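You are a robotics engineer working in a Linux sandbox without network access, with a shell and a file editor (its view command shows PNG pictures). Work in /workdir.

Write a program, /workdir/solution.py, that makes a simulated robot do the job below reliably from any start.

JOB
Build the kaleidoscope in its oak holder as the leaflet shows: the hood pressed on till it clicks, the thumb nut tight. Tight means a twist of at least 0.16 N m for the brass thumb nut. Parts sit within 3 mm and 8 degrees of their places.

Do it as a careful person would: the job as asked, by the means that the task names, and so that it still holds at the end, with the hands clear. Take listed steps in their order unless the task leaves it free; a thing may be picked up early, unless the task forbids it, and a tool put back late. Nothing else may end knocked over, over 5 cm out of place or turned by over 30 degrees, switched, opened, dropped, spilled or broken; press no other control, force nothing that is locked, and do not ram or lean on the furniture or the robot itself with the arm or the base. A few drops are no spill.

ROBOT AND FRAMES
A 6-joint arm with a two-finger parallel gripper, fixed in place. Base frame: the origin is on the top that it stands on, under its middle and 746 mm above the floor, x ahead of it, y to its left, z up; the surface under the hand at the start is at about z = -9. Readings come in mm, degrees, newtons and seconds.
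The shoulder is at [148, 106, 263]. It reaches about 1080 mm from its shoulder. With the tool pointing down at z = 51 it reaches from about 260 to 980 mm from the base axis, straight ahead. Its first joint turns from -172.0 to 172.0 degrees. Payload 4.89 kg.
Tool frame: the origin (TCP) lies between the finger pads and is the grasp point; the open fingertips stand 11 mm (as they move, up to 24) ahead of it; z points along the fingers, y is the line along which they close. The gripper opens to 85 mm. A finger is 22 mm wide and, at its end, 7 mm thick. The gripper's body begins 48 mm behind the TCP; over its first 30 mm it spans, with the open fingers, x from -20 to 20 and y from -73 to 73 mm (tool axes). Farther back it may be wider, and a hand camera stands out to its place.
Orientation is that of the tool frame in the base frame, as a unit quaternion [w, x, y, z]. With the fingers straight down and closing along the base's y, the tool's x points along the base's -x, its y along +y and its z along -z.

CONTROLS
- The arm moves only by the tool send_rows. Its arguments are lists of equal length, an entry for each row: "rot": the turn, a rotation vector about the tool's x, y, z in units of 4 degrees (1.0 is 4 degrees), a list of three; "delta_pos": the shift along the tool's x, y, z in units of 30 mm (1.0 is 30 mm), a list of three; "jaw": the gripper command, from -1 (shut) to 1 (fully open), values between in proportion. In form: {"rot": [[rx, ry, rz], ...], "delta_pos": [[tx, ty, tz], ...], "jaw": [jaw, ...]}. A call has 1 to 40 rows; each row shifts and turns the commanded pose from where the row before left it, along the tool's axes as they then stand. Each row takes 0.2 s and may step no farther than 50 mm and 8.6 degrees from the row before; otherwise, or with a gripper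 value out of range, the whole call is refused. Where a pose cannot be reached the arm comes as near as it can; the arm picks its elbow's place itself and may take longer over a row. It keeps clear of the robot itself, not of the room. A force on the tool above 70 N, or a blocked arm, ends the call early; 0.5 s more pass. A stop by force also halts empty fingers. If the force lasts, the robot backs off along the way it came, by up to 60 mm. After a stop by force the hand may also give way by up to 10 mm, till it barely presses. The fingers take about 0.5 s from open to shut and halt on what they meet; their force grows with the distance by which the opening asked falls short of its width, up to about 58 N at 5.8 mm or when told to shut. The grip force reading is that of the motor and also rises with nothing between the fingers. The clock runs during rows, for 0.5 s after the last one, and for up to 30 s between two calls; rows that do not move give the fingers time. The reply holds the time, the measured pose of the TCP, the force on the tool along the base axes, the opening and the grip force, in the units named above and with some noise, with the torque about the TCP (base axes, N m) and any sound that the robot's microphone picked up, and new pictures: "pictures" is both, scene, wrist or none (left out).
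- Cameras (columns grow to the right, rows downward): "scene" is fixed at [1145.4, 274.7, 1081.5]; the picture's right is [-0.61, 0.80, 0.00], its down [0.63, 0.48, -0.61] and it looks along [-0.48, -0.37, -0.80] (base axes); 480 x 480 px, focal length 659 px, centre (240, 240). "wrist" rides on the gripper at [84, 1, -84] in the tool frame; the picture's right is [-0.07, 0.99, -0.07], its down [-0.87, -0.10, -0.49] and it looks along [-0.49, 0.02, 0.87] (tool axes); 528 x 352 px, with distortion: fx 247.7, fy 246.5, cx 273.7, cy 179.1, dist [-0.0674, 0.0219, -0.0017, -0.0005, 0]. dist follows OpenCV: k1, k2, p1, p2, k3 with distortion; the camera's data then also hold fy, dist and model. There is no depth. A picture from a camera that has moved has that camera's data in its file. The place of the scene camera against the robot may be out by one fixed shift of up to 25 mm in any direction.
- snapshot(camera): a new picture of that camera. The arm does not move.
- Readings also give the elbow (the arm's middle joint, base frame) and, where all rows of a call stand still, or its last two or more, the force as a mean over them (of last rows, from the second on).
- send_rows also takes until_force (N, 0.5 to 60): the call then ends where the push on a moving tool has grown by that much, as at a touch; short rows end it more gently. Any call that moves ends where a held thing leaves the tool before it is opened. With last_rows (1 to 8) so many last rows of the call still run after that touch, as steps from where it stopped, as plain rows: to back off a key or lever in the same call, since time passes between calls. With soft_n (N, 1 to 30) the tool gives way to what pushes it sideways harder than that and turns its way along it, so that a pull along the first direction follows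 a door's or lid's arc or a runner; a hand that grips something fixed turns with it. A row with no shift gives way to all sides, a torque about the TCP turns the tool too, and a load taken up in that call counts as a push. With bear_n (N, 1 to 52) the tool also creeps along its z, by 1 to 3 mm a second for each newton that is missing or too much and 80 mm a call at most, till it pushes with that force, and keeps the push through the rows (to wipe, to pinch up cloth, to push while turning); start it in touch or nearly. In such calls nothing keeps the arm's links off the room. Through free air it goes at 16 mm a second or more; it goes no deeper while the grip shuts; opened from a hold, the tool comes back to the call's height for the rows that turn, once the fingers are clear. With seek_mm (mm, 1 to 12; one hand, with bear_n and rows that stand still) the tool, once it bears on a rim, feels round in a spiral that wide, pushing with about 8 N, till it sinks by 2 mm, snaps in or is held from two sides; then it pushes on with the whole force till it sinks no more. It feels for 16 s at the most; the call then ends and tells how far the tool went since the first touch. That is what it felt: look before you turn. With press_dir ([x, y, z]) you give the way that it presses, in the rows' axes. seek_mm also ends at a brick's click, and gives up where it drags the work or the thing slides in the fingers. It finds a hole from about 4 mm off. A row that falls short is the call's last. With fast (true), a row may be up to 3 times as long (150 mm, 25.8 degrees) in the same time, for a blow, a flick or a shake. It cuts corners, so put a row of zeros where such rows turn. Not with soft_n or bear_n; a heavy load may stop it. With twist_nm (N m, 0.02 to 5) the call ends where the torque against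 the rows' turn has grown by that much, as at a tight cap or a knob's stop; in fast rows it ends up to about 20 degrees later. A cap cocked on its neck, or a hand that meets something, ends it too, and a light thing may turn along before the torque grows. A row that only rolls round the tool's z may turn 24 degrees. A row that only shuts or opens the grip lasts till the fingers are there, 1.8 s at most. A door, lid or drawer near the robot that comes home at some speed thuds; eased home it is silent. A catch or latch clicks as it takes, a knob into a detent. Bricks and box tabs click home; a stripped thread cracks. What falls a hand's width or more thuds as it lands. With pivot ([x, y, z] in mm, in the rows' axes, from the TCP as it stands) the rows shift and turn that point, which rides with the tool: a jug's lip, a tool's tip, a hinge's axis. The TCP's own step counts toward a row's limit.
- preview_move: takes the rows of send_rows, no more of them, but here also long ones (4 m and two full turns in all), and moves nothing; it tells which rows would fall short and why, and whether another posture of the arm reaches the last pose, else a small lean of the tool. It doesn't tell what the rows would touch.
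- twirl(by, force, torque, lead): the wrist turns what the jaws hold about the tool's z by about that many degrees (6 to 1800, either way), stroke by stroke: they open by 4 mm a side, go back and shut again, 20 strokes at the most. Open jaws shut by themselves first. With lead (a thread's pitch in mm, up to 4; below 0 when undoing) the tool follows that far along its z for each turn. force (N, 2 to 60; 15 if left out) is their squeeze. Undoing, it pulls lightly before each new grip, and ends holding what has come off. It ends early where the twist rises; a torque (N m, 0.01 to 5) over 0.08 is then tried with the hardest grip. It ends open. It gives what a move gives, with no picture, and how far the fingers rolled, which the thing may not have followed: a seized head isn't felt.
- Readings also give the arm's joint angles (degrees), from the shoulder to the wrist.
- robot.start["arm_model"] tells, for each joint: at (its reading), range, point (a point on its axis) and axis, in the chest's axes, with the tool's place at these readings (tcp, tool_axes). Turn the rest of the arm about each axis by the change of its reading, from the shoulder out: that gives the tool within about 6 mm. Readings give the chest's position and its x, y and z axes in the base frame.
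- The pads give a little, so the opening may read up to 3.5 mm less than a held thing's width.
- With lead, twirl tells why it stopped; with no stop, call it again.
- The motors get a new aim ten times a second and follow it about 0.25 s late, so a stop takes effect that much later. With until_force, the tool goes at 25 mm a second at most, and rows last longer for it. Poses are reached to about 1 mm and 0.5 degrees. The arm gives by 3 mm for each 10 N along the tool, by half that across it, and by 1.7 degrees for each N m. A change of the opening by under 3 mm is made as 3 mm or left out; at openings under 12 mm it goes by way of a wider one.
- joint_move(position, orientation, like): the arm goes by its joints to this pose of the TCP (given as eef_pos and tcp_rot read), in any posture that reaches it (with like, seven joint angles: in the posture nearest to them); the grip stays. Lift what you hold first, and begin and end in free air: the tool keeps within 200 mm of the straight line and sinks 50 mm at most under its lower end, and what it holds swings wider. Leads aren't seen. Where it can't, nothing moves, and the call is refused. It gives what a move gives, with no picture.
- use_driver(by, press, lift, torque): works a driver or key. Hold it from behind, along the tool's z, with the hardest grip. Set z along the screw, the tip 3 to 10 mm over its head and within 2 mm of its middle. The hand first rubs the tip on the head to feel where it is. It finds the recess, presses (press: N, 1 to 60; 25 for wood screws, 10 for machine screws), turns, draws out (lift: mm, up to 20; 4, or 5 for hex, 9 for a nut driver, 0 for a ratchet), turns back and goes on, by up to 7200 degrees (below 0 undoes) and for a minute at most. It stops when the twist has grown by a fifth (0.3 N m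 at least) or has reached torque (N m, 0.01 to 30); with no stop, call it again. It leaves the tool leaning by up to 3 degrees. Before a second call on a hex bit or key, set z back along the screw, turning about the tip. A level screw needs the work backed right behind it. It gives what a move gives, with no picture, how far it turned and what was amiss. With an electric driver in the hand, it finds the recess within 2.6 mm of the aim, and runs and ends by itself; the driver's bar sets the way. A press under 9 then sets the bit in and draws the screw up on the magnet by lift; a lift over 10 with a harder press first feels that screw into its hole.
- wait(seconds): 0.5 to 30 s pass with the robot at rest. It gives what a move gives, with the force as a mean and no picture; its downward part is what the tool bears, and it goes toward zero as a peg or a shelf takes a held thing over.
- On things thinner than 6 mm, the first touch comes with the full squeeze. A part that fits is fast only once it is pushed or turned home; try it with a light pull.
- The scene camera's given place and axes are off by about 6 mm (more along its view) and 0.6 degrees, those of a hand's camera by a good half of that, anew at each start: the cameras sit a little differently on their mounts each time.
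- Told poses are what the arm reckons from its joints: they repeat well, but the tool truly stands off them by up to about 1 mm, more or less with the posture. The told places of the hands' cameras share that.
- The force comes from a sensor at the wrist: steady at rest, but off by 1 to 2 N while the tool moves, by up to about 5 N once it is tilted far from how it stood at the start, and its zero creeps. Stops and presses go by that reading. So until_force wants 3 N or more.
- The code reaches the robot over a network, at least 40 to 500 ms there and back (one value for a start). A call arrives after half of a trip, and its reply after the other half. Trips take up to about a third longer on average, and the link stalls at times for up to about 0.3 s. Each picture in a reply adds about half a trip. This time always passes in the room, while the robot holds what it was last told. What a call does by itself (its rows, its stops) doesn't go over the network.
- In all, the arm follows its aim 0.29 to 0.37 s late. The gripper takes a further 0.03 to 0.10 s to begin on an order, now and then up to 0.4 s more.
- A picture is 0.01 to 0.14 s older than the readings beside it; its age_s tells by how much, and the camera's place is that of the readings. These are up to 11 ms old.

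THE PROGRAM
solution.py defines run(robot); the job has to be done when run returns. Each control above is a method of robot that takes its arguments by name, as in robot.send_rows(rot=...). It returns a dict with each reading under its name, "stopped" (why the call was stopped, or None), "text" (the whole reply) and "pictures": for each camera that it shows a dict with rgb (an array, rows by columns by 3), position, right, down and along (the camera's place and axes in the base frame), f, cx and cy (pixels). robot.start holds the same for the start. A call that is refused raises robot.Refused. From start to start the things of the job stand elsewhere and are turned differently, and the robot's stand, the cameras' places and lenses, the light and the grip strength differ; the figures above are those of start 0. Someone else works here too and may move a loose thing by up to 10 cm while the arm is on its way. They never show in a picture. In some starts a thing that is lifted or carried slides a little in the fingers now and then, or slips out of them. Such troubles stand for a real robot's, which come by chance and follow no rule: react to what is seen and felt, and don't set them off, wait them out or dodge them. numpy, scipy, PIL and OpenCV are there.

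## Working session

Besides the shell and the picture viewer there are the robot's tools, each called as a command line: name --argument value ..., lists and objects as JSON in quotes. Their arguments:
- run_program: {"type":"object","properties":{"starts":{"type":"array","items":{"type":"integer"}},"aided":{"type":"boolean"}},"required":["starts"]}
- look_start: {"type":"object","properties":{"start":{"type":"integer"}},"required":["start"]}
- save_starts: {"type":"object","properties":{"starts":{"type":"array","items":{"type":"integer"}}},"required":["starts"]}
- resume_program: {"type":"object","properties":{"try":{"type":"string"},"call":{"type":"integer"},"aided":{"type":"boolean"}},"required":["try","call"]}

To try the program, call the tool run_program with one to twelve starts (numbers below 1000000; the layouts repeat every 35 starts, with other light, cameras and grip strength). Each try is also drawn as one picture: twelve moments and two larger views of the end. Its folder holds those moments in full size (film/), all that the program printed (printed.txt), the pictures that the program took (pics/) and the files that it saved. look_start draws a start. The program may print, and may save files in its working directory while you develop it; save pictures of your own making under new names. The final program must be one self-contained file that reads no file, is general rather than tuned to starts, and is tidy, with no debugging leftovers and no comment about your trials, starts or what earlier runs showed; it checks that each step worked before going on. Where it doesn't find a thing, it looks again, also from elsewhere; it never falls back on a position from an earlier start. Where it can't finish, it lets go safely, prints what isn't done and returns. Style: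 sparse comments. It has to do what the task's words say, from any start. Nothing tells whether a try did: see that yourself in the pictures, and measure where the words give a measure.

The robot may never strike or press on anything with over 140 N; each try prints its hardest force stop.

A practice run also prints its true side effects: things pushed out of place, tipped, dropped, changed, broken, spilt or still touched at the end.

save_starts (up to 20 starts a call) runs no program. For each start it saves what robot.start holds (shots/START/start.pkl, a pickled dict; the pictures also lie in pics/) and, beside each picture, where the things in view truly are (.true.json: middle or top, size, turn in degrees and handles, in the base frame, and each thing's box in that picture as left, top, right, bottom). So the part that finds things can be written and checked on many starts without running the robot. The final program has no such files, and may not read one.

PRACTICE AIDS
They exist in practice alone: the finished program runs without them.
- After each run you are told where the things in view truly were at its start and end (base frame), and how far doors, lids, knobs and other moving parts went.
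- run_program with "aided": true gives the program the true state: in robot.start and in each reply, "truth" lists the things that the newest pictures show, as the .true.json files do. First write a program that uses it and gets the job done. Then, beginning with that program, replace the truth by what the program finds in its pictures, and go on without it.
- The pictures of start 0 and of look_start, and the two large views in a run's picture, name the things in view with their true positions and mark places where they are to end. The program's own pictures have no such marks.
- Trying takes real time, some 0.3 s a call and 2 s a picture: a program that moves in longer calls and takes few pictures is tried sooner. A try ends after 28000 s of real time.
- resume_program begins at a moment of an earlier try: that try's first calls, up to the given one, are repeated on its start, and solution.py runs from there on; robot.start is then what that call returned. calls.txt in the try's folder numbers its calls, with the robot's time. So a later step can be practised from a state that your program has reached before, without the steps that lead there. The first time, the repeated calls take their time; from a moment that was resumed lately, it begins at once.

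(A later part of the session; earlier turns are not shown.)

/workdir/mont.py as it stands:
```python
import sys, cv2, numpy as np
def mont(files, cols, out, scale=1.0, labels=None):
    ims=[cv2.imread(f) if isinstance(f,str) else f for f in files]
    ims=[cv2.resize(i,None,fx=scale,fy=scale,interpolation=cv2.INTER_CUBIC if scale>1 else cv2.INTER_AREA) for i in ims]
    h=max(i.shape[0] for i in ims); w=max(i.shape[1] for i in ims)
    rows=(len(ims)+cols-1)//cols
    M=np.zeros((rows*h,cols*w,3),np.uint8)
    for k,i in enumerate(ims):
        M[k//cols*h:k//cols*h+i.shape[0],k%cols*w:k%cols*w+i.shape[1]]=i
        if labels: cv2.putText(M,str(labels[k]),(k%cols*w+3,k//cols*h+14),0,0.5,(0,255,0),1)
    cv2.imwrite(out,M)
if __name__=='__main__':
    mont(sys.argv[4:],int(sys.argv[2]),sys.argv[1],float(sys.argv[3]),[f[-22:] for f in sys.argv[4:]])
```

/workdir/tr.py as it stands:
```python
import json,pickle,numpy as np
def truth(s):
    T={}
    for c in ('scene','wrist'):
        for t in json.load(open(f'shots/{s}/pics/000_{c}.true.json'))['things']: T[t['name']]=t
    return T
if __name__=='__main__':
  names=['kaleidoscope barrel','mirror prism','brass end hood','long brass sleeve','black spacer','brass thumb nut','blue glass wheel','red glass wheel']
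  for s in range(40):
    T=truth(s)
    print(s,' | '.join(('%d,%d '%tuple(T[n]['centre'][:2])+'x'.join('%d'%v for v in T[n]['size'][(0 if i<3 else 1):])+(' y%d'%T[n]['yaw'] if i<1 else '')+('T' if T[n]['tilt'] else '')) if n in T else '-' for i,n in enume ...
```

```bash
cd /workdir
python3 -c "
from tr import *
names=['mirror prism','brass end hood','long brass sleeve','black spacer','brass thumb nut','blue glass wheel','red glass wheel']
for s in range(40):
    d=pickle.load(open(f'shots/{s}/start.pkl','rb')); T=truth(s); m=d['arm_model']; P=np.array(m['point'])
    c=np.array(d['chest position']); A=np.array(d['chest axes']); j=c+A.T@P[0]
    ax=np.array(m['axis'][1])
    print(s,c.round(),A[0].round(2),j.round(),np.linalg.norm(np.cross(P[3]-P[1],ax)).round(),np.linalg.norm(np.cross(P[4]-P[3],ax)).round(),np.round(m['at']).astype(int),[int(np.linalg.norm(T[n]['centre'][:2]-j[:2])) for n in names])
"

```

```text
0 [ -0.   0. 263.] [1. 0. 0.] [ 60.   0. 263.] 425.0 392.0 [-40   6   0  89  95  90 -40] [713, 735, 550, 777, 591, 352, 562]
1 [ -0.  -0. 263.] [1. 0. 0.] [ 60.  -0. 263.] 425.0 392.0 [-84   4   0 101 105  90 -84] [750, 723, 763, 799, 931, 548, 597]
2 [  0.   0. 263.] [1. 0. 0.] [ 60.   0. 263.] 425.0 392.0 [-52  11   0  86  97  90 -52] [807, 545, 627, 771, 809, 423, 553]
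3 [  0.  -0. 263.] [1. 0. 0.] [ 60.   0. 263.] 425.0 392.0 [-72   6   0  92  99  90 -72] [605, 750, 900, 561, 702, 475, 418]
4 [  0.  -0. 263.] [1. 0. 0.] [ 60.   0. 263.] 425.0 392.0 [-82  -3   0 113 110  90 -82] [567, 852, 472, 692, 732, 559, 325]
5 [ -0.   0. 263.] [ 1. -0.  0.] [ 60.   0. 263.] 425.0 392.0 [-46  -6   0 113 107  90 -46] [603, 623, 689, 582, 779, 391, 458]
6 [ -0.  -0. 263.] [1. 0. 0.] [ 60.   0. 263.] 425.0 392.0 [-16   8   0  93 101  90 -16] [766, 829, 717, 577, 917, 545, 441]
7 [  0.   0. 263.] [1. 0. 0.] [ 60.   0. 263.] 425.0 392.0 [-74  -8   0 103  95  90 -74] [905, 661, 871, 764, 919, 498, 605]
8 [  0.   0. 263.] [1. 0. 0.] [ 60.   0. 263.] 425.0 392.0 [-53  -7   0 108 101  90 -53] [833, 773, 618, 862, 709, 443, 533]
9 [ -0.   0. 263.] [1. 0. 0.] [ 60.   0. 263.] 425.0 392.0 [-39  -4   0 114 110  90 -39] [617, 799, 546, 835, 864, 471, 615]
10 [  0.   0. 263.] [1. 0. 0.] [ 60.   0. 263.] 425.0 392.0 [-80   6   0  95 102  90 -80] [852, 718, 733, 616, 809, 491, 445]
11 [  0.   0. 263.] [1. 0. 0.] [ 60.   0. 263.] 425.0 392.0 [-57  -7   0 117 110  90 -57] [469, 737, 754, 661, 537, 425, 468]
12 [  0.   0. 263.] [1. 0. 0.] [ 60.   0. 263.] 425.0 392.0 [-41   1   0 105 106  90 -41] [620, 802, 653, 437, 606, 424, 408]
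13 [ -0.   0. 263.] [1. 0. 0.] [ 60.   0. 263.] 425.0 392.0 [-59  -6   0 111 105  90 -59] [889, 583, 961, 823, 662, 787, 603]
14 [  0.  -0. 263.] [1. 0. 0.] [ 60.   0. 263.] 425.0 392.0 [-39   2   0 107 110  90 -39] [837, 751, 669, 676, 744, 435, 496]
15 [ -0.  -0. 263.] [ 1. -0.  0.] [ 60.  -0. 263.] 425.0 392.0 [-112   11    0   93  104   90 -112] [833, 724, 818, 647, 835, 464, 603]
16 [  0.   0. 263.] [1. 0. 0.] [ 60.   0. 263.] 425.0 392.0 [-64  14   0  87 102  90 -64] [746, 852, 580, 714, 593, 451, 525]
17 [ -0.   0. 263.] [ 1. -0.  0.] [ 60.   0. 263.] 425.0 392.0 [-36   4   0 107 111  90 -37] [860, 789, 796, 750, 690, 505, 608]
18 [ -0.   0. 263.] [1. 0. 0.] [ 60.   0. 263.] 425.0 392.0 [-32  -5   0 108 103  90 -31] [690, 609, 620, 706, 843, 456, 465]
19 [  0.   0. 263.] [1. 0. 0.] [ 60.   0. 263.] 425.0 392.0 [-66  -2   0 100  97  90 -66] [782, 641, 963, 836, 872, 594, 446]
20 [  0.  -0. 263.] [1. 0. 0.] [ 60.   0. 263.] 425.0 392.0 [-109   -7    0  115  108   90 -109] [1003, 759, 778, 559, 803, 625, 465]
21 [  0.   0. 263.] [1. 0. 0.] [ 60.   0. 263.] 425.0 392.0 [-115   43    0   55   98   90 -115] [862, 689, 940, 901, 789, 531, 670]
22 [ -0.  -0. 263.] [1. 0. 0.] [ 60.   0. 263.] 425.0 392.0 [-104    4    0   94   97   90 -104] [590, 907, 797, 774, 854, 459, 670]
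23 [  0.   0. 263.] [1. 0. 0.] [ 60.   0. 263.] 425.0 392.0 [-53   6   0  95 101  90 -53] [855, 954, 888, 805, 771, 560, 665]
24 [ -0.   0. 263.] [1. 0. 0.] [ 60.   0. 263.] 425.0 392.0 [-15  11   0  97 108  90 -15] [929, 846, 772, 771, 737, 374, 603]
25 [  0.   0. 263.] [ 1. -0.  0.] [ 60.   0. 263.] 425.0 392.0 [ -3   5   0  97 101  90  -3] [867, 496, 726, 465, 515, 590, 494]
26 [ -0.   0. 263.] [1. 0. 0.] [ 60.   0. 263.] 425.0 392.0 [-81 -13   0 109  95  90 -80] [950, 679, 782, 846, 839, 611, 565]
27 [ -0.   0. 263.] [1. 0. 0.] [ 60.   0. 263.] 425.0 392.0 [-32   5   0  92  97  90 -32] [547, 240, 266, 446, 600, 294, 396]
28 [  0.   0. 263.] [1. 0. 0.] [ 60.   0. 263.] 425.0 392.0 [-33   0   0  96  96  90 -33] [699, 387, 557, 381, 334, 630, 523]
29 [ -0.   0. 263.] [ 1. -0.  0.] [ 60.   0. 263.] 425.0 392.0 [-18   6   0  90  97  90 -18] [780, 767, 916, 582, 609, 458, 528]
30 [ -0.  -0. 263.] [1. 0. 0.] [ 60.  -0. 263.] 425.0 392.0 [-14   4   0 104 108  90 -14] [865, 939, 623, 634, 837, 683, 481]
31 [ -0.   0. 263.] [1. 0. 0.] [ 60.   0. 263.] 425.0 392.0 [-89  16   0  86 102  90 -89] [629, 760, 726, 879, 504, 411, 580]
32 [ -0.  -0. 263.] [1. 0. 0.] [ 60.   0. 263.] 425.0 392.0 [-69 -15   0 115 100  90 -69] [813, 675, 699, 711, 712, 390, 498]
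33 [ -1.  -1. 263.] [ 1. -0.  0.] [ 59.  -1. 263.] 425.0 392.0 [57  5  0 94 99 90 57] [598, 421, 525, 508, 361, 757, 607]
34 [ -0.   0. 263.] [ 1. -0.  0.] [ 60.   0. 263.] 425.0 392.0 [ 14   6   0  96 103  90  14] [846, 746, 634, 951, 815, 597, 489]
35 [  0.  -0. 263.] [1. 0. 0.] [ 60.  -0. 263.] 425.0 392.0 [-37  -5   0 115 111  90 -37] [712, 735, 549, 776, 590, 352, 561]
36 [ -0.  -0. 263.] [1. 0. 0.] [ 60.   0. 263.] 425.0 392.0 [-45   6   0 101 108  90 -45] [750, 723, 763, 800, 931, 548, 597]
37 [  0.  -0. 263.] [1. 0. 0.] [ 60.  -0. 263.] 425.0 392.0 [-24  -7   0 108 101  90 -24] [807, 545, 627, 771, 809, 423, 553]
38 [  0.  -0. 263.] [1. 0. 0.] [ 60.   0. 263.] 425.0 392.0 [-43   4   0 102 106  90 -43] [605, 750, 899, 561, 702, 474, 418]
39 [  0.   0. 263.] [1. 0. 0.] [ 60.   0. 263.] 425.0 392.0 [-32   3   0 101 104  90 -32] [567, 852, 472, 692, 732, 559, 324]
```

```bash
cd /workdir
cat > collect1.py <<'E'
import numpy as np, cv2
from scipy.spatial.transform import Rotation as Rot

def axes(heading, pitch=0.0):
    return Rot.from_euler('ZY', [heading, 180 - pitch], degrees=True).as_matrix()

class Arm:
    def __init__(s, robot):
        s.r = robot; s.last = robot.start; s.jaw = 1.0
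        s.p=np.array(s.last['eef_pos'],float); s.h=0.; s.t=0.
    def go(s, p, h=None, t=0., step=45., still=2, **kw):
        h=s.h if h is None else h
        p=np.array(p,float)
        n=int(max(1,np.ceil(np.linalg.norm(p-s.p)/step),np.ceil(np.hypot(h-s.h,t-s.t)/8.4)))
        P=np.linspace(s.p,p,n+1); R=[axes(*x) for x in np.linspace([s.h,s.t],[h,t],n+1)]
        rows=[((Rot.from_matrix(R[i].T@R[i+1]).as_rotvec(degrees=True)/4).tolist(),(R[i].T@(P[i+1]-P[i])/30).tolist()) for i in range(n)]+[([0,0,0],[0,0,0])]*still
        for i in range(0,len(rows),40):
            c=rows[i:i+40]
            s.last = s.r.send_rows(rot=[a for a,b in c], delta_pos=[b for a,b in c], jaw=[s.jaw]*len(c), **(kw if i+40>=len(rows) else {}))
        s.p,s.h,s.t=p,h,t
        print('go',p.round(1),round(h,1),t,'->',(np.array(s.last['eef_pos'])-p).round(1),s.last['stopped'],s.last['joint angles'],s.last['tcp_rot'],file=open('go.txt','a'))
        return s.last

def run(robot):
    import pickle
    a=Arm(robot); log=[]
    T={t['name']:t for t in robot.start['truth']}
    sc=robot.start['pictures']['scene']; c=sc['position']-sc['along']*(sc['position'][2]-60)/sc['along'][2]
    if 'kaleidoscope barrel' in T: c=np.array(T['kaleidoscope barrel']['centre'])
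    c=c[:2]; j=np.array([60,0.]); h0=np.degrees(np.arctan2(*(c-j)[::-1]))-12
    a.jaw=-1
    a.go([*a.p[:2],max(a.p[2],350)],still=0)
    for dh in np.arange(-157.5,158,45):
        h=h0+dh; u=np.array([np.cos(np.radians(h)),np.sin(np.radians(h))])
        p=c+u*190; r=np.linalg.norm(p-j); p=j+(p-j)*np.clip(r,330,830)/r
        q1=np.degrees(np.arctan2(*(p-j)[::-1])-np.arcsin(134/np.linalg.norm(p-j)))
        r=a.go([*p,350],np.clip(h,q1-168,q1+168),pictures='wrist'); log.append(r)
        T.update({t['name']:t for t in r['truth']})
    a.jaw=1
    r=a.go([*c,350],h0+120,pictures='wrist'); log.append(r);T.update({t['name']:t for t in r['truth']})
    B=T['kaleidoscope barrel']; c=np.array(B['centre'][:2]); top=B['foot_top_z'][1]
    for dh,off,t,dz in ((120,0,0,30),(80,60,0,30),(40,0,0,30),(0,0,-25,30),(0,70,20,40),(0,0,0,30),(-40,60,0,30),(-80,0,0,30),(-120,60,0,30)):
        h=h0+dh; u=np.array([np.cos(np.radians(h)),np.sin(np.radians(h))])
        r=a.go([*(c+u*off),top+dz],h,t,pictures='wrist'); log.append(r)
    pickle.dump((robot.start,log,T),open('log.pkl','wb'))
E
cp collect1.py solution.py
```

```text
(no output)
```

run_program --starts '[0,2,3,5,10,11,19,20,22,27,28,33]' --aided true

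```text
start 0: the program ran to its end; ended at 44 s after 19 calls; force stops 0; side effects: none; picture: runs/004_start0/film.png
truly, at the start (base frame, mm): mirror prism middle [631.0, -427.0, 60.0], turned -113.0 degrees; long brass sleeve middle [578.0, -185.0, 7.0], turned 113.0 degrees; blue glass wheel middle [351.0, -199.0, -1.0], turned -76.0 degrees; black spacer middle [707.0, -430.0, -4.0], turned -122.0 degrees; red glass wheel middle [417.0, -434.0, -1.0], turned 66.0 degrees; brass end hood middle [779.0, -156.0, 2.0], turned 125.0 degrees; brass thumb nut middle [623.0, -180.0, -2.0], turned -103.0 degrees; kaleidoscope barrel middle [506.0, -302.0, 103.0], turned 176.0 degrees; water cup middle [487.0, -106.0, 49.0], turned 158.0 degrees; copper patina bottle middle [712.0, -11.0, 66.0], turned -175.0 degrees
truly, at the end (base frame, mm): mirror prism middle [631.0, -427.0, 60.0], turned -113.0 degrees; long brass sleeve middle [578.0, -185.0, 7.0], turned 113.0 degrees; blue glass wheel middle [351.0, -199.0, -1.0], turned -76.0 degrees; black spacer middle [707.0, -430.0, -4.0], turned -122.0 degrees; red glass wheel middle [417.0, -434.0, -1.0], turned 66.0 degrees; brass end hood middle [779.0, -156.0, 2.0], turned 125.0 degrees; brass thumb nut middle [623.0, -180.0, -2.0], turned -103.0 degrees; kaleidoscope barrel middle [506.0, -302.0, 103.0], turned 176.0 degrees; water cup middle [487.0, -106.0, 49.0], turned 158.0 degrees; kaleidoscope leaflet middle [481.0, -615.0, 123.0], turned 177.0 degrees; purple glass petal middle [205.0, -304.0, 2.0], turned -157.0 degrees; pink glass lozenge middle [205.0, -416.0, 1.0], turned 138.0 degrees; orange glass petal middle [213.0, -181.0, 2.0], turned 174.0 degrees; teal glass lozenge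 middle [129.0, -197.0, 1.0], turned 177.0 degrees; pink glass lozenge middle [106.0, -283.0, 1.0], turned 174.0 degrees; yellow glass petal middle [101.0, -428.0, 2.0], turned 137.0 degrees

start 2: the program ran to its end; ended at 45 s after 19 calls; force stops 0; side effects: none; picture: runs/004_start2/film.png
truly, at the start (base frame, mm): mirror prism middle [832.0, -238.0, 63.0], turned 58.0 degrees; long brass sleeve middle [601.0, -318.0, 8.0], turned -104.0 degrees; blue glass wheel middle [452.0, -161.0, 1.0], turned -113.0 degrees; black spacer middle [776.0, -288.0, -3.0], turned 49.0 degrees; red glass wheel middle [491.0, -347.0, 1.0], turned 115.0 degrees; brass end hood middle [598.0, -90.0, 3.0], turned -7.0 degrees; brass thumb nut middle [771.0, -387.0, 0.0], turned 144.0 degrees; kaleidoscope barrel middle [584.0, -252.0, 107.0], turned -178.0 degrees; kaleidoscope leaflet middle [593.0, -529.0, 132.0], turned -178.0 degrees; copper patina bottle middle [732.0, -167.0, 67.0], turned -163.0 degrees
truly, at the end (base frame, mm): mirror prism middle [832.0, -238.0, 63.0], turned 58.0 degrees; long brass sleeve middle [601.0, -318.0, 8.0], turned -104.0 degrees; blue glass wheel middle [452.0, -161.0, 1.0], turned -113.0 degrees; black spacer middle [776.0, -288.0, -3.0], turned 49.0 degrees; red glass wheel middle [491.0, -347.0, 1.0], turned 115.0 degrees; brass end hood middle [598.0, -90.0, 3.0], turned -7.0 degrees; brass thumb nut middle [771.0, -387.0, 0.0], turned 144.0 degrees; kaleidoscope barrel middle [584.0, -252.0, 107.0], turned -178.0 degrees; copper patina bottle middle [732.0, -167.0, 67.0], turned -163.0 degrees; kaleidoscope leaflet middle [593.0, -529.0, 132.0], turned -178.0 degrees; orange glass petal middle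 [277.0, -215.0, 2.0], turned -128.0 degrees; purple glass petal middle [256.0, -313.0, 2.0], turned -125.0 degrees; pink glass lozenge middle [276.0, -403.0, 2.0], turned 139.0 degrees; pink glass lozenge middle [169.0, -288.0, 2.0], turned 138.0 degrees; yellow glass petal middle [181.0, -397.0, 2.0], turned -175.0 degrees; teal glass lozenge middle [173.0, -146.0, 2.0], turned -150.0 degrees

start 3: the program ran to its end; ended at 50 s after 19 calls; force stops 0; side effects: none; picture: runs/004_start3/film.png
truly, at the start (base frame, mm): mirror prism middle [659.0, -89.0, 64.0], turned -127.0 degrees; long brass sleeve middle [931.0, -227.0, 12.0], turned 13.0 degrees; blue glass wheel middle [474.0, -233.0, 4.0], turned 11.0 degrees; black spacer middle [543.0, -287.0, 1.0], turned -69.0 degrees; red glass wheel middle [470.0, -83.0, 4.0], turned -75.0 degrees; brass end hood middle [801.0, -122.0, 7.0], turned 36.0 degrees; brass thumb nut middle [708.0, -271.0, 3.0], turned 19.0 degrees; water cup middle [415.0, -550.0, 50.0], turned 101.0 degrees; rose window leaflet middle [144.0, -546.0, 133.0], turned -174.0 degrees; pink glass lozenge middle [390.0, -356.0, 6.0], turned 147.0 degrees; yellow glass petal middle [279.0, -368.0, 6.0], turned -135.0 degrees; pink glass lozenge middle [299.0, -249.0, 6.0], turned -143.0 degrees
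truly, at the end (base frame, mm): mirror prism middle [659.0, -89.0, 64.0], turned -127.0 degrees; long brass sleeve middle [931.0, -227.0, 12.0], turned 13.0 degrees; blue glass wheel middle [474.0, -233.0, 4.0], turned 11.0 degrees; black spacer middle [543.0, -287.0, 1.0], turned -69.0 degrees; red glass wheel middle [470.0, -83.0, 4.0], turned -75.0 degrees; brass end hood middle [801.0, -122.0, 7.0], turned 36.0 degrees; brass thumb nut middle [708.0, -271.0, 3.0], turned 19.0 degrees; kaleidoscope barrel middle [654.0, -188.0, 104.0], turned -174.0 degrees; purple glass petal middle [392.0, -193.0, 6.0], turned -172.0 degrees; kaleidoscope leaflet middle [708.0, -464.0, 133.0], turned -167.0 degrees; pink glass lozenge middle [390.0, -356.0, 6.0], turned 147.0 degrees; orange glass petal middle [365.0, -90.0, 6.0], turned 179.0 degrees; pink glass lozenge middle [299.0, -249.0, 6.0], turned -143.0 degrees; teal glass lozenge middle [278.0, -107.0, 6.0], turned 156.0 degrees; yellow glass petal middle [279.0, -368.0, 6.0], turned -135.0 degrees; water cup middle [415.0, -550.0, 50.0], turned 101.0 degrees

start 5: the program ran to its end; ended at 49 s after 19 calls; force stops 0; side effects: none; picture: runs/004_start5/film.png
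truly, at the start (base frame, mm): mirror prism middle [477.0, -436.0, 63.0], turned 109.0 degrees; long brass sleeve middle [666.0, -329.0, 9.0], turned -147.0 degrees; blue glass wheel middle [375.0, -233.0, 1.0], turned 115.0 degrees; black spacer middle [483.0, -400.0, -2.0], turned 81.0 degrees; red glass wheel middle [330.0, -370.0, 1.0], turned 78.0 degrees; brass end hood middle [634.0, -243.0, 4.0], turned 30.0 degrees; brass thumb nut middle [708.0, -433.0, 0.0], turned 118.0 degrees; kaleidoscope barrel middle [535.0, -303.0, 106.0], turned 176.0 degrees; purple glass petal middle [265.0, -264.0, 4.0], turned 144.0 degrees; orange glass petal middle [229.0, -202.0, 4.0], turned -158.0 degrees; teal glass lozenge middle [181.0, -143.0, 3.0], turned 163.0 degrees; pink glass lozenge middle [226.0, -409.0, 3.0], turned -170.0 degrees
truly, at the end (base frame, mm): mirror prism middle [477.0, -436.0, 63.0], turned 109.0 degrees; long brass sleeve middle [666.0, -329.0, 9.0], turned -147.0 degrees; blue glass wheel middle [375.0, -233.0, 1.0], turned 115.0 degrees; black spacer middle [483.0, -400.0, -2.0], turned 81.0 degrees; red glass wheel middle [330.0, -370.0, 1.0], turned 78.0 degrees; brass end hood middle [634.0, -243.0, 4.0], turned 30.0 degrees; brass thumb nut middle [708.0, -433.0, 0.0], turned 118.0 degrees; kaleidoscope barrel middle [535.0, -303.0, 106.0], turned 176.0 degrees; purple glass petal middle [265.0, -264.0, 4.0], turned 144.0 degrees; kaleidoscope leaflet middle [499.0, -613.0, 141.0], turned 177.0 degrees; pink glass lozenge middle [226.0, -409.0, 3.0], turned -170.0 degrees; orange glass petal middle [229.0, -202.0, 4.0], turned -158.0 degrees; grinder coolant bottle middle [827.0, -300.0, 66.0], turned 5.0 degrees; teal glass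 lozenge middle [181.0, -143.0, 3.0], turned 163.0 degrees; pink glass lozenge middle [124.0, -301.0, 3.0], turned 166.0 degrees; yellow glass petal middle [114.0, -401.0, 4.0], turned -167.0 degrees

start 10: the program ran to its end; ended at 51 s after 19 calls; force stops 0; side effects: none; picture: runs/004_start10/film.png
truly, at the start (base frame, mm): mirror prism middle [801.0, -421.0, 58.0], turned 78.0 degrees; long brass sleeve middle [746.0, -261.0, 12.0], turned 172.0 degrees; blue glass wheel middle [534.0, -129.0, 5.0], turned -93.0 degrees; black spacer middle [650.0, -178.0, 2.0], turned -138.0 degrees; red glass wheel middle [417.0, -267.0, 5.0], turned 20.0 degrees; brass end hood middle [761.0, -159.0, 7.0], turned -112.0 degrees; brass thumb nut middle [797.0, -334.0, 4.0], turned -159.0 degrees; pink glass lozenge middle [296.0, -391.0, 8.0], turned 142.0 degrees; kaleidoscope leaflet middle [526.0, -522.0, 120.0], turned 172.0 degrees; yellow glass petal middle [228.0, -385.0, 8.0], turned -148.0 degrees; rose window leaflet middle [21.0, -508.0, 120.0], turned 177.0 degrees; purple glass petal middle [274.0, -301.0, 8.0], turned -176.0 degrees; pink glass lozenge middle [201.0, -306.0, 8.0], turned 174.0 degrees
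truly, at the end (base frame, mm): mirror prism middle [801.0, -421.0, 58.0], turned 78.0 degrees; long brass sleeve middle [746.0, -261.0, 12.0], turned 172.0 degrees; blue glass wheel middle [534.0, -129.0, 5.0], turned -93.0 degrees; black spacer middle [650.0, -178.0, 2.0], turned -138.0 degrees; red glass wheel middle [417.0, -267.0, 5.0], turned 20.0 degrees; brass end hood middle [761.0, -159.0, 7.0], turned -112.0 degrees; brass thumb nut middle [797.0, -334.0, 4.0], turned -159.0 degrees; kaleidoscope barrel middle [577.0, -278.0, 94.0], turned 177.0 degrees; kaleidoscope leaflet middle [526.0, -522.0, 120.0], turned 172.0 degrees; orange glass petal middle [336.0, -207.0, 8.0], turned -168.0 degrees; pink glass lozenge middle [296.0, -391.0, 8.0], turned 142.0 degrees; purple glass petal middle [274.0, -301.0, 8.0], turned -176.0 degrees; water cup middle [342.0, -73.0, 50.0], turned 25.0 degrees; yellow glass petal middle [228.0, -385.0, 8.0], turned -148.0 degrees; pink glass lozenge middle [201.0, -306.0, 8.0], turned 174.0 degrees; teal glass lozenge middle [211.0, -130.0, 8.0], turned 164.0 degrees

start 11: the program ran to its end; ended at 51 s after 19 calls; force stops 0; side effects: none; picture: runs/004_start11/film.png
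truly, at the start (base frame, mm): mirror prism middle [445.0, -268.0, 59.0], turned -167.0 degrees; long brass sleeve middle [751.0, -302.0, 7.0], turned -157.0 degrees; blue glass wheel middle [446.0, -179.0, 0.0], turned 168.0 degrees; black spacer middle [596.0, -388.0, -4.0], turned -168.0 degrees; red glass wheel middle [359.0, -361.0, 0.0], turned -143.0 degrees; brass end hood middle [791.0, -100.0, 2.0], turned -144.0 degrees; brass thumb nut middle [557.0, -206.0, -1.0], turned -168.0 degrees; kaleidoscope barrel middle [584.0, -280.0, 101.0], turned 178.0 degrees; purple glass petal middle [295.0, -282.0, 0.0], turned 172.0 degrees; pink glass lozenge middle [225.0, -277.0, 1.0], turned -155.0 degrees; orange glass petal middle [287.0, -138.0, 0.0], turned 154.0 degrees; pink glass lozenge middle [269.0, -417.0, 1.0], turned 151.0 degrees; teal glass lozenge middle [218.0, -177.0, 1.0], turned 159.0 degrees; kaleidoscope leaflet middle [541.0, -545.0, 110.0], turned 175.0 degrees; yellow glass petal middle [172.0, -391.0, 0.0], turned 169.0 degrees; grinder coolant bottle middle [710.0, -193.0, 57.0], turned -137.0 degrees
truly, at the end (base frame, mm): mirror prism middle [445.0, -268.0, 59.0], turned -167.0 degrees; long brass sleeve middle [751.0, -302.0, 7.0], turned -157.0 degrees; blue glass wheel middle [446.0, -179.0, 0.0], turned 168.0 degrees; black spacer middle [596.0, -388.0, -4.0], turned -168.0 degrees; red glass wheel middle [359.0, -361.0, 0.0], turned -143.0 degrees; brass end hood middle [791.0, -100.0, 2.0], turned -144.0 degrees; brass thumb nut middle [557.0, -206.0, -1.0], turned -168.0 degrees; kaleidoscope barrel middle [584.0, -280.0, 101.0], turned 178.0 degrees; grinder coolant bottle middle [710.0, -193.0, 57.0], turned -137.0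 degrees; kaleidoscope leaflet middle [541.0, -545.0, 110.0], turned 175.0 degrees; copper patina bottle middle [651.0, -69.0, 57.0], turned -87.0 degrees; purple glass petal middle [295.0, -282.0, 0.0], turned 172.0 degrees; pink glass lozenge middle [269.0, -417.0, 1.0], turned 151.0 degrees; orange glass petal middle [287.0, -138.0, 0.0], turned 154.0 degrees; pink glass lozenge middle [225.0, -277.0, 1.0], turned -155.0 degrees; teal glass lozenge middle [218.0, -177.0, 1.0], turned 159.0 degrees

start 19: the program ran to its end; ended at 47 s after 19 calls; force stops 0; side effects: none; picture: runs/004_start19/film.png
truly, at the start (base frame, mm): mirror prism middle [826.0, -159.0, 67.0], turned -116.0 degrees; long brass sleeve middle [976.0, -300.0, 9.0], turned 154.0 degrees; blue glass wheel middle [569.0, -308.0, 1.0], turned 104.0 degrees; black spacer middle [834.0, -318.0, -3.0], turned -146.0 degrees; red glass wheel middle [491.0, -118.0, 1.0], turned -51.0 degrees; brass end hood middle [698.0, -66.0, 4.0], turned -116.0 degrees; brass thumb nut middle [882.0, -292.0, 0.0], turned 89.0 degrees; pink glass lozenge middle [437.0, -348.0, 3.0], turned 141.0 degrees; yellow glass petal middle [319.0, -424.0, 3.0], turned 177.0 degrees; pink glass lozenge middle [313.0, -281.0, 3.0], turned 170.0 degrees; purple glass petal middle [428.0, -262.0, 3.0], turned -150.0 degrees; teal glass lozenge middle [303.0, -184.0, 3.0], turned -177.0 degrees; orange glass petal middle [361.0, -167.0, 3.0], turned -178.0 degrees
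truly, at the end (base frame, mm): mirror prism middle [826.0, -159.0, 67.0], turned -116.0 degrees; long brass sleeve middle [976.0, -300.0, 9.0], turned 154.0 degrees; blue glass wheel middle [569.0, -308.0, 1.0], turned 104.0 degrees; black spacer middle [834.0, -318.0, -3.0], turned -146.0 degrees; red glass wheel middle [491.0, -118.0, 1.0], turned -51.0 degrees; brass end hood middle [698.0, -66.0, 4.0], turned -116.0 degrees; brass thumb nut middle [882.0, -292.0, 0.0], turned 89.0 degrees; kaleidoscope barrel middle [722.0, -261.0, 113.0], turned -177.0 degrees; kaleidoscope leaflet middle [666.0, -551.0, 127.0], turned 178.0 degrees; pink glass lozenge middle [437.0, -348.0, 3.0], turned 141.0 degrees; purple glass petal middle [428.0, -262.0, 3.0], turned -150.0 degrees; orange glass petal middle [361.0, -167.0, 3.0], turned -178.0 degrees; water cup middle [744.0, 85.0, 49.0], turned -63.0 degrees; pink glass lozenge middle [313.0, -281.0, 3.0], turned 170.0 degrees; grinder coolant bottle middle [345.0, -50.0, 65.0], turned -111.0 degrees; teal glass lozenge middle [303.0, -184.0, 3.0], turned -177.0 degrees

start 20: the program ran to its end; ended at 49 s after 19 calls; force stops 0; side effects: none; picture: runs/004_start20/film.png
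truly, at the start (base frame, mm): mirror prism middle [448.0, -925.0, 69.0], turned -3.0 degrees; long brass sleeve middle [243.0, -757.0, 14.0], turned -25.0 degrees; blue glass wheel middle [381.0, -537.0, 6.0], turned 115.0 degrees; black spacer middle [87.0, -559.0, 2.0], turned -44.0 degrees; red glass wheel middle [284.0, -408.0, 6.0], turned 123.0 degrees; brass end hood middle [137.0, -756.0, 8.0], turned -58.0 degrees; brass thumb nut middle [558.0, -631.0, 5.0], turned -117.0 degrees; purple glass petal middle [33.0, -458.0, 8.0], turned 159.0 degrees; pink glass lozenge middle [-37.0, -424.0, 9.0], turned 89.0 degrees; pink glass lozenge middle [-39.0, -521.0, 9.0], turned -179.0 degrees; orange glass petal middle [131.0, -344.0, 8.0], turned 135.0 degrees; grinder coolant bottle middle [-136.0, -581.0, 73.0], turned 117.0 degrees; teal glass lozenge middle [74.0, -278.0, 9.0], turned 118.0 degrees; yellow glass petal middle [-138.0, -395.0, 8.0], turned 115.0 degrees; kaleidoscope barrel middle [253.0, -653.0, 113.0], turned 137.0 degrees
truly, at the end (base frame, mm): mirror prism middle [448.0, -925.0, 69.0], turned -3.0 degrees; long brass sleeve middle [243.0, -757.0, 14.0], turned -25.0 degrees; blue glass wheel middle [381.0, -537.0, 6.0], turned 115.0 degrees; black spacer middle [87.0, -559.0, 2.0], turned -44.0 degrees; red glass wheel middle [284.0, -408.0, 6.0], turned 123.0 degrees; brass end hood middle [137.0, -756.0, 8.0], turned -58.0 degrees; brass thumb nut middle [558.0, -631.0, 5.0], turned -117.0 degrees; kaleidoscope barrel middle [253.0, -653.0, 113.0], turned 137.0 degrees; water cup middle [443.0, -739.0, 56.0], turned -6.0 degrees; purple glass petal middle [33.0, -458.0, 8.0], turned 159.0 degrees; pink glass lozenge middle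 [-39.0, -521.0, 9.0], turned -179.0 degrees; kaleidoscope leaflet middle [22.0, -900.0, 133.0], turned 138.0 degrees; orange glass petal middle [131.0, -344.0, 8.0], turned 135.0 degrees; grinder coolant bottle middle [-136.0, -581.0, 73.0], turned 117.0 degrees; pink glass lozenge middle [-37.0, -424.0, 9.0], turned 89.0 degrees; teal glass lozenge middle [74.0, -278.0, 9.0], turned 118.0 degrees

start 22: the program ran to its end; ended at 50 s after 19 calls; force stops 0; side effects: none; picture: runs/004_start22/film.png
truly, at the start (base frame, mm): mirror prism middle [270.0, -552.0, 67.0], turned -68.0 degrees; long brass sleeve middle [517.0, -654.0, 9.0], turned 165.0 degrees; blue glass wheel middle [185.0, -442.0, 1.0], turned -148.0 degrees; black spacer middle [235.0, -754.0, -3.0], turned -19.0 degrees; red glass wheel middle [356.0, -601.0, 1.0], turned -35.0 degrees; brass end hood middle [384.0, -848.0, 3.0], turned -25.0 degrees; brass thumb nut middle [322.0, -813.0, 0.0], turned -179.0 degrees; water cup middle [84.0, -580.0, 49.0], turned -108.0 degrees; kaleidoscope barrel middle [249.0, -678.0, 112.0], turned 135.0 degrees; purple glass petal middle [43.0, -499.0, 2.0], turned 161.0 degrees; pink glass lozenge middle [-64.0, -564.0, 2.0], turned 124.0 degrees; orange glass petal middle [104.0, -381.0, 2.0], turned 142.0 degrees; kaleidoscope leaflet middle [17.0, -821.0, 125.0], turned 140.0 degrees; pink glass lozenge middle [-61.0, -411.0, 2.0], turned 155.0 degrees; teal glass lozenge middle [45.0, -350.0, 2.0], turned 130.0 degrees; yellow glass petal middle [-133.0, -486.0, 2.0], turned 159.0 degrees
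truly, at the end (base frame, mm): mirror prism middle [270.0, -552.0, 67.0], turned -68.0 degrees; long brass sleeve middle [517.0, -654.0, 9.0], turned 165.0 degrees; blue glass wheel middle [185.0, -442.0, 1.0], turned -148.0 degrees; black spacer middle [235.0, -754.0, -3.0], turned -19.0 degrees; red glass wheel middle [356.0, -601.0, 1.0], turned -35.0 degrees; brass end hood middle [384.0, -848.0, 3.0], turned -25.0 degrees; brass thumb nut middle [322.0, -813.0, 0.0], turned -179.0 degrees; kaleidoscope barrel middle [249.0, -678.0, 112.0], turned 135.0 degrees; water cup middle [84.0, -580.0, 49.0], turned -108.0 degrees; kaleidoscope leaflet middle [17.0, -821.0, 125.0], turned 140.0 degrees; purple glass petal middle [43.0, -499.0, 2.0], turned 161.0 degrees; pink glass lozenge middle [-64.0, -564.0, 2.0], turned 124.0 degrees; orange glass petal middle [104.0, -381.0, 2.0], turned 142.0 degrees; teal glass lozenge middle [45.0, -350.0, 2.0], turned 130.0 degrees; pink glass lozenge middle [-61.0, -411.0, 2.0], turned 155.0 degrees; yellow glass petal middle [-133.0, -486.0, 2.0], turned 159.0 degrees

start 27: the program ran to its end; ended at 50 s after 19 calls; force stops 0; side effects: none; picture: runs/004_start27/film.png
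truly, at the start (base frame, mm): mirror prism middle [564.0, -213.0, 59.0], turned -21.0 degrees; long brass sleeve middle [257.0, -180.0, 11.0], turned -55.0 degrees; blue glass wheel middle [104.0, -291.0, 4.0], turned 74.0 degrees; black spacer middle [400.0, -290.0, 0.0], turned 111.0 degrees; red glass wheel middle [245.0, -351.0, 4.0], turned -59.0 degrees; brass end hood middle [294.0, -55.0, 6.0], turned 52.0 degrees; brass thumb nut middle [494.0, -415.0, 3.0], turned -11.0 degrees; kaleidoscope barrel middle [304.0, -246.0, 97.0], turned -179.0 degrees
truly, at the end (base frame, mm): mirror prism middle [564.0, -213.0, 59.0], turned -21.0 degrees; long brass sleeve middle [257.0, -180.0, 11.0], turned -55.0 degrees; blue glass wheel middle [104.0, -291.0, 4.0], turned 74.0 degrees; black spacer middle [400.0, -290.0, 0.0], turned 111.0 degrees; red glass wheel middle [245.0, -351.0, 4.0], turned -59.0 degrees; brass end hood middle [294.0, -55.0, 6.0], turned 52.0 degrees; kaleidoscope barrel middle [304.0, -246.0, 97.0], turned -179.0 degrees; orange glass petal middle [18.0, -219.0, 6.0], turned -117.0 degrees; purple glass petal middle [7.0, -290.0, 6.0], turned 166.0 degrees; kaleidoscope leaflet middle [325.0, -544.0, 132.0], turned -179.0 degrees; pink glass lozenge middle [3.0, -374.0, 6.0], turned 155.0 degrees; pink glass lozenge middle [-99.0, -273.0, 6.0], turned 167.0 degrees; teal glass lozenge middle [-97.0, -194.0, 6.0], turned 175.0 degrees; yellow glass petal middle [-117.0, -388.0, 6.0], turned -177.0 degrees

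start 28: the program ran to its end; ended at 53 s after 19 calls; force stops 0; side effects: none; picture: runs/004_start28/film.png
truly, at the start (base frame, mm): mirror prism middle [281.0, -664.0, 68.0], turned 13.0 degrees; long brass sleeve middle [404.0, -438.0, 14.0], turned 45.0 degrees; blue glass wheel middle [395.0, -534.0, 6.0], turned -115.0 degrees; black spacer middle [181.0, -362.0, 2.0], turned -165.0 degrees; red glass wheel middle [159.0, -514.0, 6.0], turned 53.0 degrees; brass end hood middle [290.0, -312.0, 8.0], turned 66.0 degrees; brass thumb nut middle [339.0, -185.0, 5.0], turned 169.0 degrees; kaleidoscope leaflet middle [589.0, -424.0, 143.0], turned -87.0 degrees
truly, at the end (base frame, mm): mirror prism middle [281.0, -664.0, 68.0], turned 13.0 degrees; long brass sleeve middle [404.0, -438.0, 14.0], turned 45.0 degrees; blue glass wheel middle [395.0, -534.0, 6.0], turned -115.0 degrees; black spacer middle [181.0, -362.0, 2.0], turned -165.0 degrees; red glass wheel middle [159.0, -514.0, 6.0], turned 53.0 degrees; brass end hood middle [290.0, -312.0, 8.0], turned 66.0 degrees; brass thumb nut middle [339.0, -185.0, 5.0], turned 169.0 degrees; kaleidoscope barrel middle [281.0, -482.0, 112.0], turned -85.0 degrees; orange glass petal middle [176.0, -783.0, 9.0], turned -28.0 degrees; purple glass petal middle [315.0, -790.0, 9.0], turned -81.0 degrees; kaleidoscope leaflet middle [589.0, -424.0, 143.0], turned -87.0 degrees; pink glass lozenge middle [435.0, -815.0, 9.0], turned -126.0 degrees

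start 33: the program ran to its end; ended at 54 s after 19 calls; force stops 0; side effects: none; picture: runs/004_start33/film.png
truly, at the start (base frame, mm): mirror prism middle [-13.0, 594.0, 66.0], turned -42.0 degrees; long brass sleeve middle [287.0, 473.0, 13.0], turned -67.0 degrees; blue glass wheel middle [304.0, 716.0, 5.0], turned -34.0 degrees; black spacer middle [7.0, 505.0, 2.0], turned 178.0 degrees; red glass wheel middle [372.0, 520.0, 5.0], turned 92.0 degrees; brass end hood middle [153.0, 410.0, 8.0], turned -1.0 degrees; brass thumb nut middle [6.0, 357.0, 4.0], turned -3.0 degrees; kaleidoscope barrel middle [148.0, 548.0, 108.0], turned 44.0 degrees
truly, at the end (base frame, mm): mirror prism middle [-13.0, 594.0, 66.0], turned -42.0 degrees; long brass sleeve middle [287.0, 473.0, 13.0], turned -67.0 degrees; blue glass wheel middle [304.0, 716.0, 5.0], turned -34.0 degrees; black spacer middle [7.0, 505.0, 2.0], turned 178.0 degrees; red glass wheel middle [372.0, 520.0, 5.0], turned 92.0 degrees; brass end hood middle [153.0, 410.0, 8.0], turned -1.0 degrees; brass thumb nut middle [6.0, 357.0, 4.0], turned -3.0 degrees; kaleidoscope barrel middle [148.0, 548.0, 108.0], turned 44.0 degrees; kaleidoscope leaflet middle [-44.0, 769.0, 131.0], turned 43.0 degrees; purple glass petal middle [383.0, 788.0, 7.0], turned 84.0 degrees; orange glass petal middle [488.0, 688.0, 7.0], turned 36.0 degrees
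```

```bash
cd /workdir; cat runs/004_start3/go.txt | cut -c1-150; f=(runs/004_start3/pics/*wrist.png); python3 mont.py tmp/a.png 4 0.9 ${f[@]:1:8} ${f[@]:10:8}
```

```text
go [ 353.9 -466.2  384.6] 0.0 0.0 -> [0.1 0.1 0.2] None [-71.8, 6.3, 0.0, 92.3, 98.6, 90.0, -71.8] [0.0, 0.0, 1.0, 0.0]
go [ 329.1 -191.1  350. ] -196.8 0.0 -> [-0.3  0.4  1.3] None [-59.3, -26.2, 0.0, 123.7, 97.6, 90.0, 137.3] [0.001, 0.99, -0.144, 0.0]
go [ 274.9 -287.   350. ] -151.8 0.0 -> [0.1 0.  1.3] None [-75.2, -21.2, 0.0, 120.8, 99.5, 89.9, 76.6] [-0.001, 0.97, 0.244, 0.001]
go [ 387.5 -379.1  350. ] -106.8 0.0 -> [0.2 0.8 0.7] None [-64.6, 0.4, 0.0, 103.6, 103.8, 90.0, 42.1] [-0.002, 0.802, 0.597, 0.0]
go [ 532.2 -364.6  350. ] -61.8 0.0 -> [0.2 1.  1.3] None [-50.7, 13.3, 0.0, 89.0, 102.3, 89.8, 11.3] [0.0, 0.515, 0.857, 0.001]
go [ 624.2 -252.   350. ] -16.8 0.0 -> [-0.3  0.5  1. ] None [-36.6, 16.1, 0.0, 85.4, 101.7, 89.9, -19.7] [0.002, 0.147, 0.989, 0.0]
go [ 609.7 -107.3  350. ] 28.2 0.0 -> [-0.2  0.4  1. ] None [-24.9, 8.4, 0.0, 95.0, 103.4, 89.9, -53.1] [0.001, -0.244, 0.97, 0.0]
go [497.2 -15.3 350. ] 73.2 0.0 -> [-0.2  0.2  1. ] None [-19.7, -8.9, 0.0, 112.2, 103.5, 90.1, -93.0] [0.0, -0.596, 0.803, -0.003]
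go [388.3 -33.4 350. ] 118.2 0.0 -> [-0.   0.9  1. ] None [-29.7, -26.2, 0.0, 123.8, 97.7, 89.9, -147.7] [0.0, 0.857, -0.515, 0.001]
go [ 442.3 -197.2  350. ] 80.7 0.0 -> [ 0.3 -0.   0.6] None [-45.3, -9.9, 0.0, 113.0, 103.2, 90.1, -126.2] [-0.001, -0.648, 0.762, -0.001]
go [ 654. -188.  233.] 80.7 0 -> [0.1 0.4 1. ] None [-29.9, 22.2, 0.0, 95.2, 117.5, 90.1, -110.7] [-0.001, -0.648, 0.762, -0.001]
go [ 699.5 -148.9  233. ] 40.7 0 -> [ 0.4 -0.1  0.9] None [-24.9, 26.3, 0.0, 89.1, 115.6, 89.9, -65.6] [0.002, -0.348, 0.938, 0.0]
go [ 654. -188.  233.] 0.7 0 -> [ 0.2 -0.2  1.2] None [-30.0, 22.2, 0.0, 95.1, 117.3, 90.0, -30.6] [-0.001, -0.005, 1.0, 0.001]
go [ 654. -188.  233.] -39.3 -25 -> [0.4 0.1 1.3] None [-31.3, 34.7, 0.0, 72.7, 82.6, 86.6, 7.2] [-0.204, 0.328, 0.92, 0.073]
go [ 708.2 -232.3  243. ] -39.3 20 -> [ 0.1 -0.2  1.2] None [-29.8, 24.1, 0.0, 99.0, 142.9, 93.2, 9.2] [0.164, 0.333, 0.927, -0.058]
go [ 654. -188.  233.] -39.3 0 -> [0.4 0.7 1.1] None [-30.0, 22.2, 0.0, 95.2, 117.4, 89.9, 9.4] [0.0, 0.337, 0.941, 0.001]
go [ 665.2 -247.   233. ] -79.3 0 -> [ 0.3 -0.3  1.1] None [-34.1, 26.0, 0.0, 89.5, 115.5, 89.8, 45.3] [-0.001, 0.639, 0.769, 0.002]
go [ 654. -188.  233.] -119.3 0 -> [-0.2  0.2  1.1] None [-30.0, 22.1, 0.0, 95.4, 117.7, 89.9, 89.0] [0.001, 0.862, 0.508, 0.002]
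go [ 597.9 -209.2  233. ] -159.3 0 -> [0.  0.1 0.8] None [-34.5, 16.6, 0.0, 103.2, 119.8, 90.3, 124.6] [0.002, 0.984, 0.18, -0.001]
```

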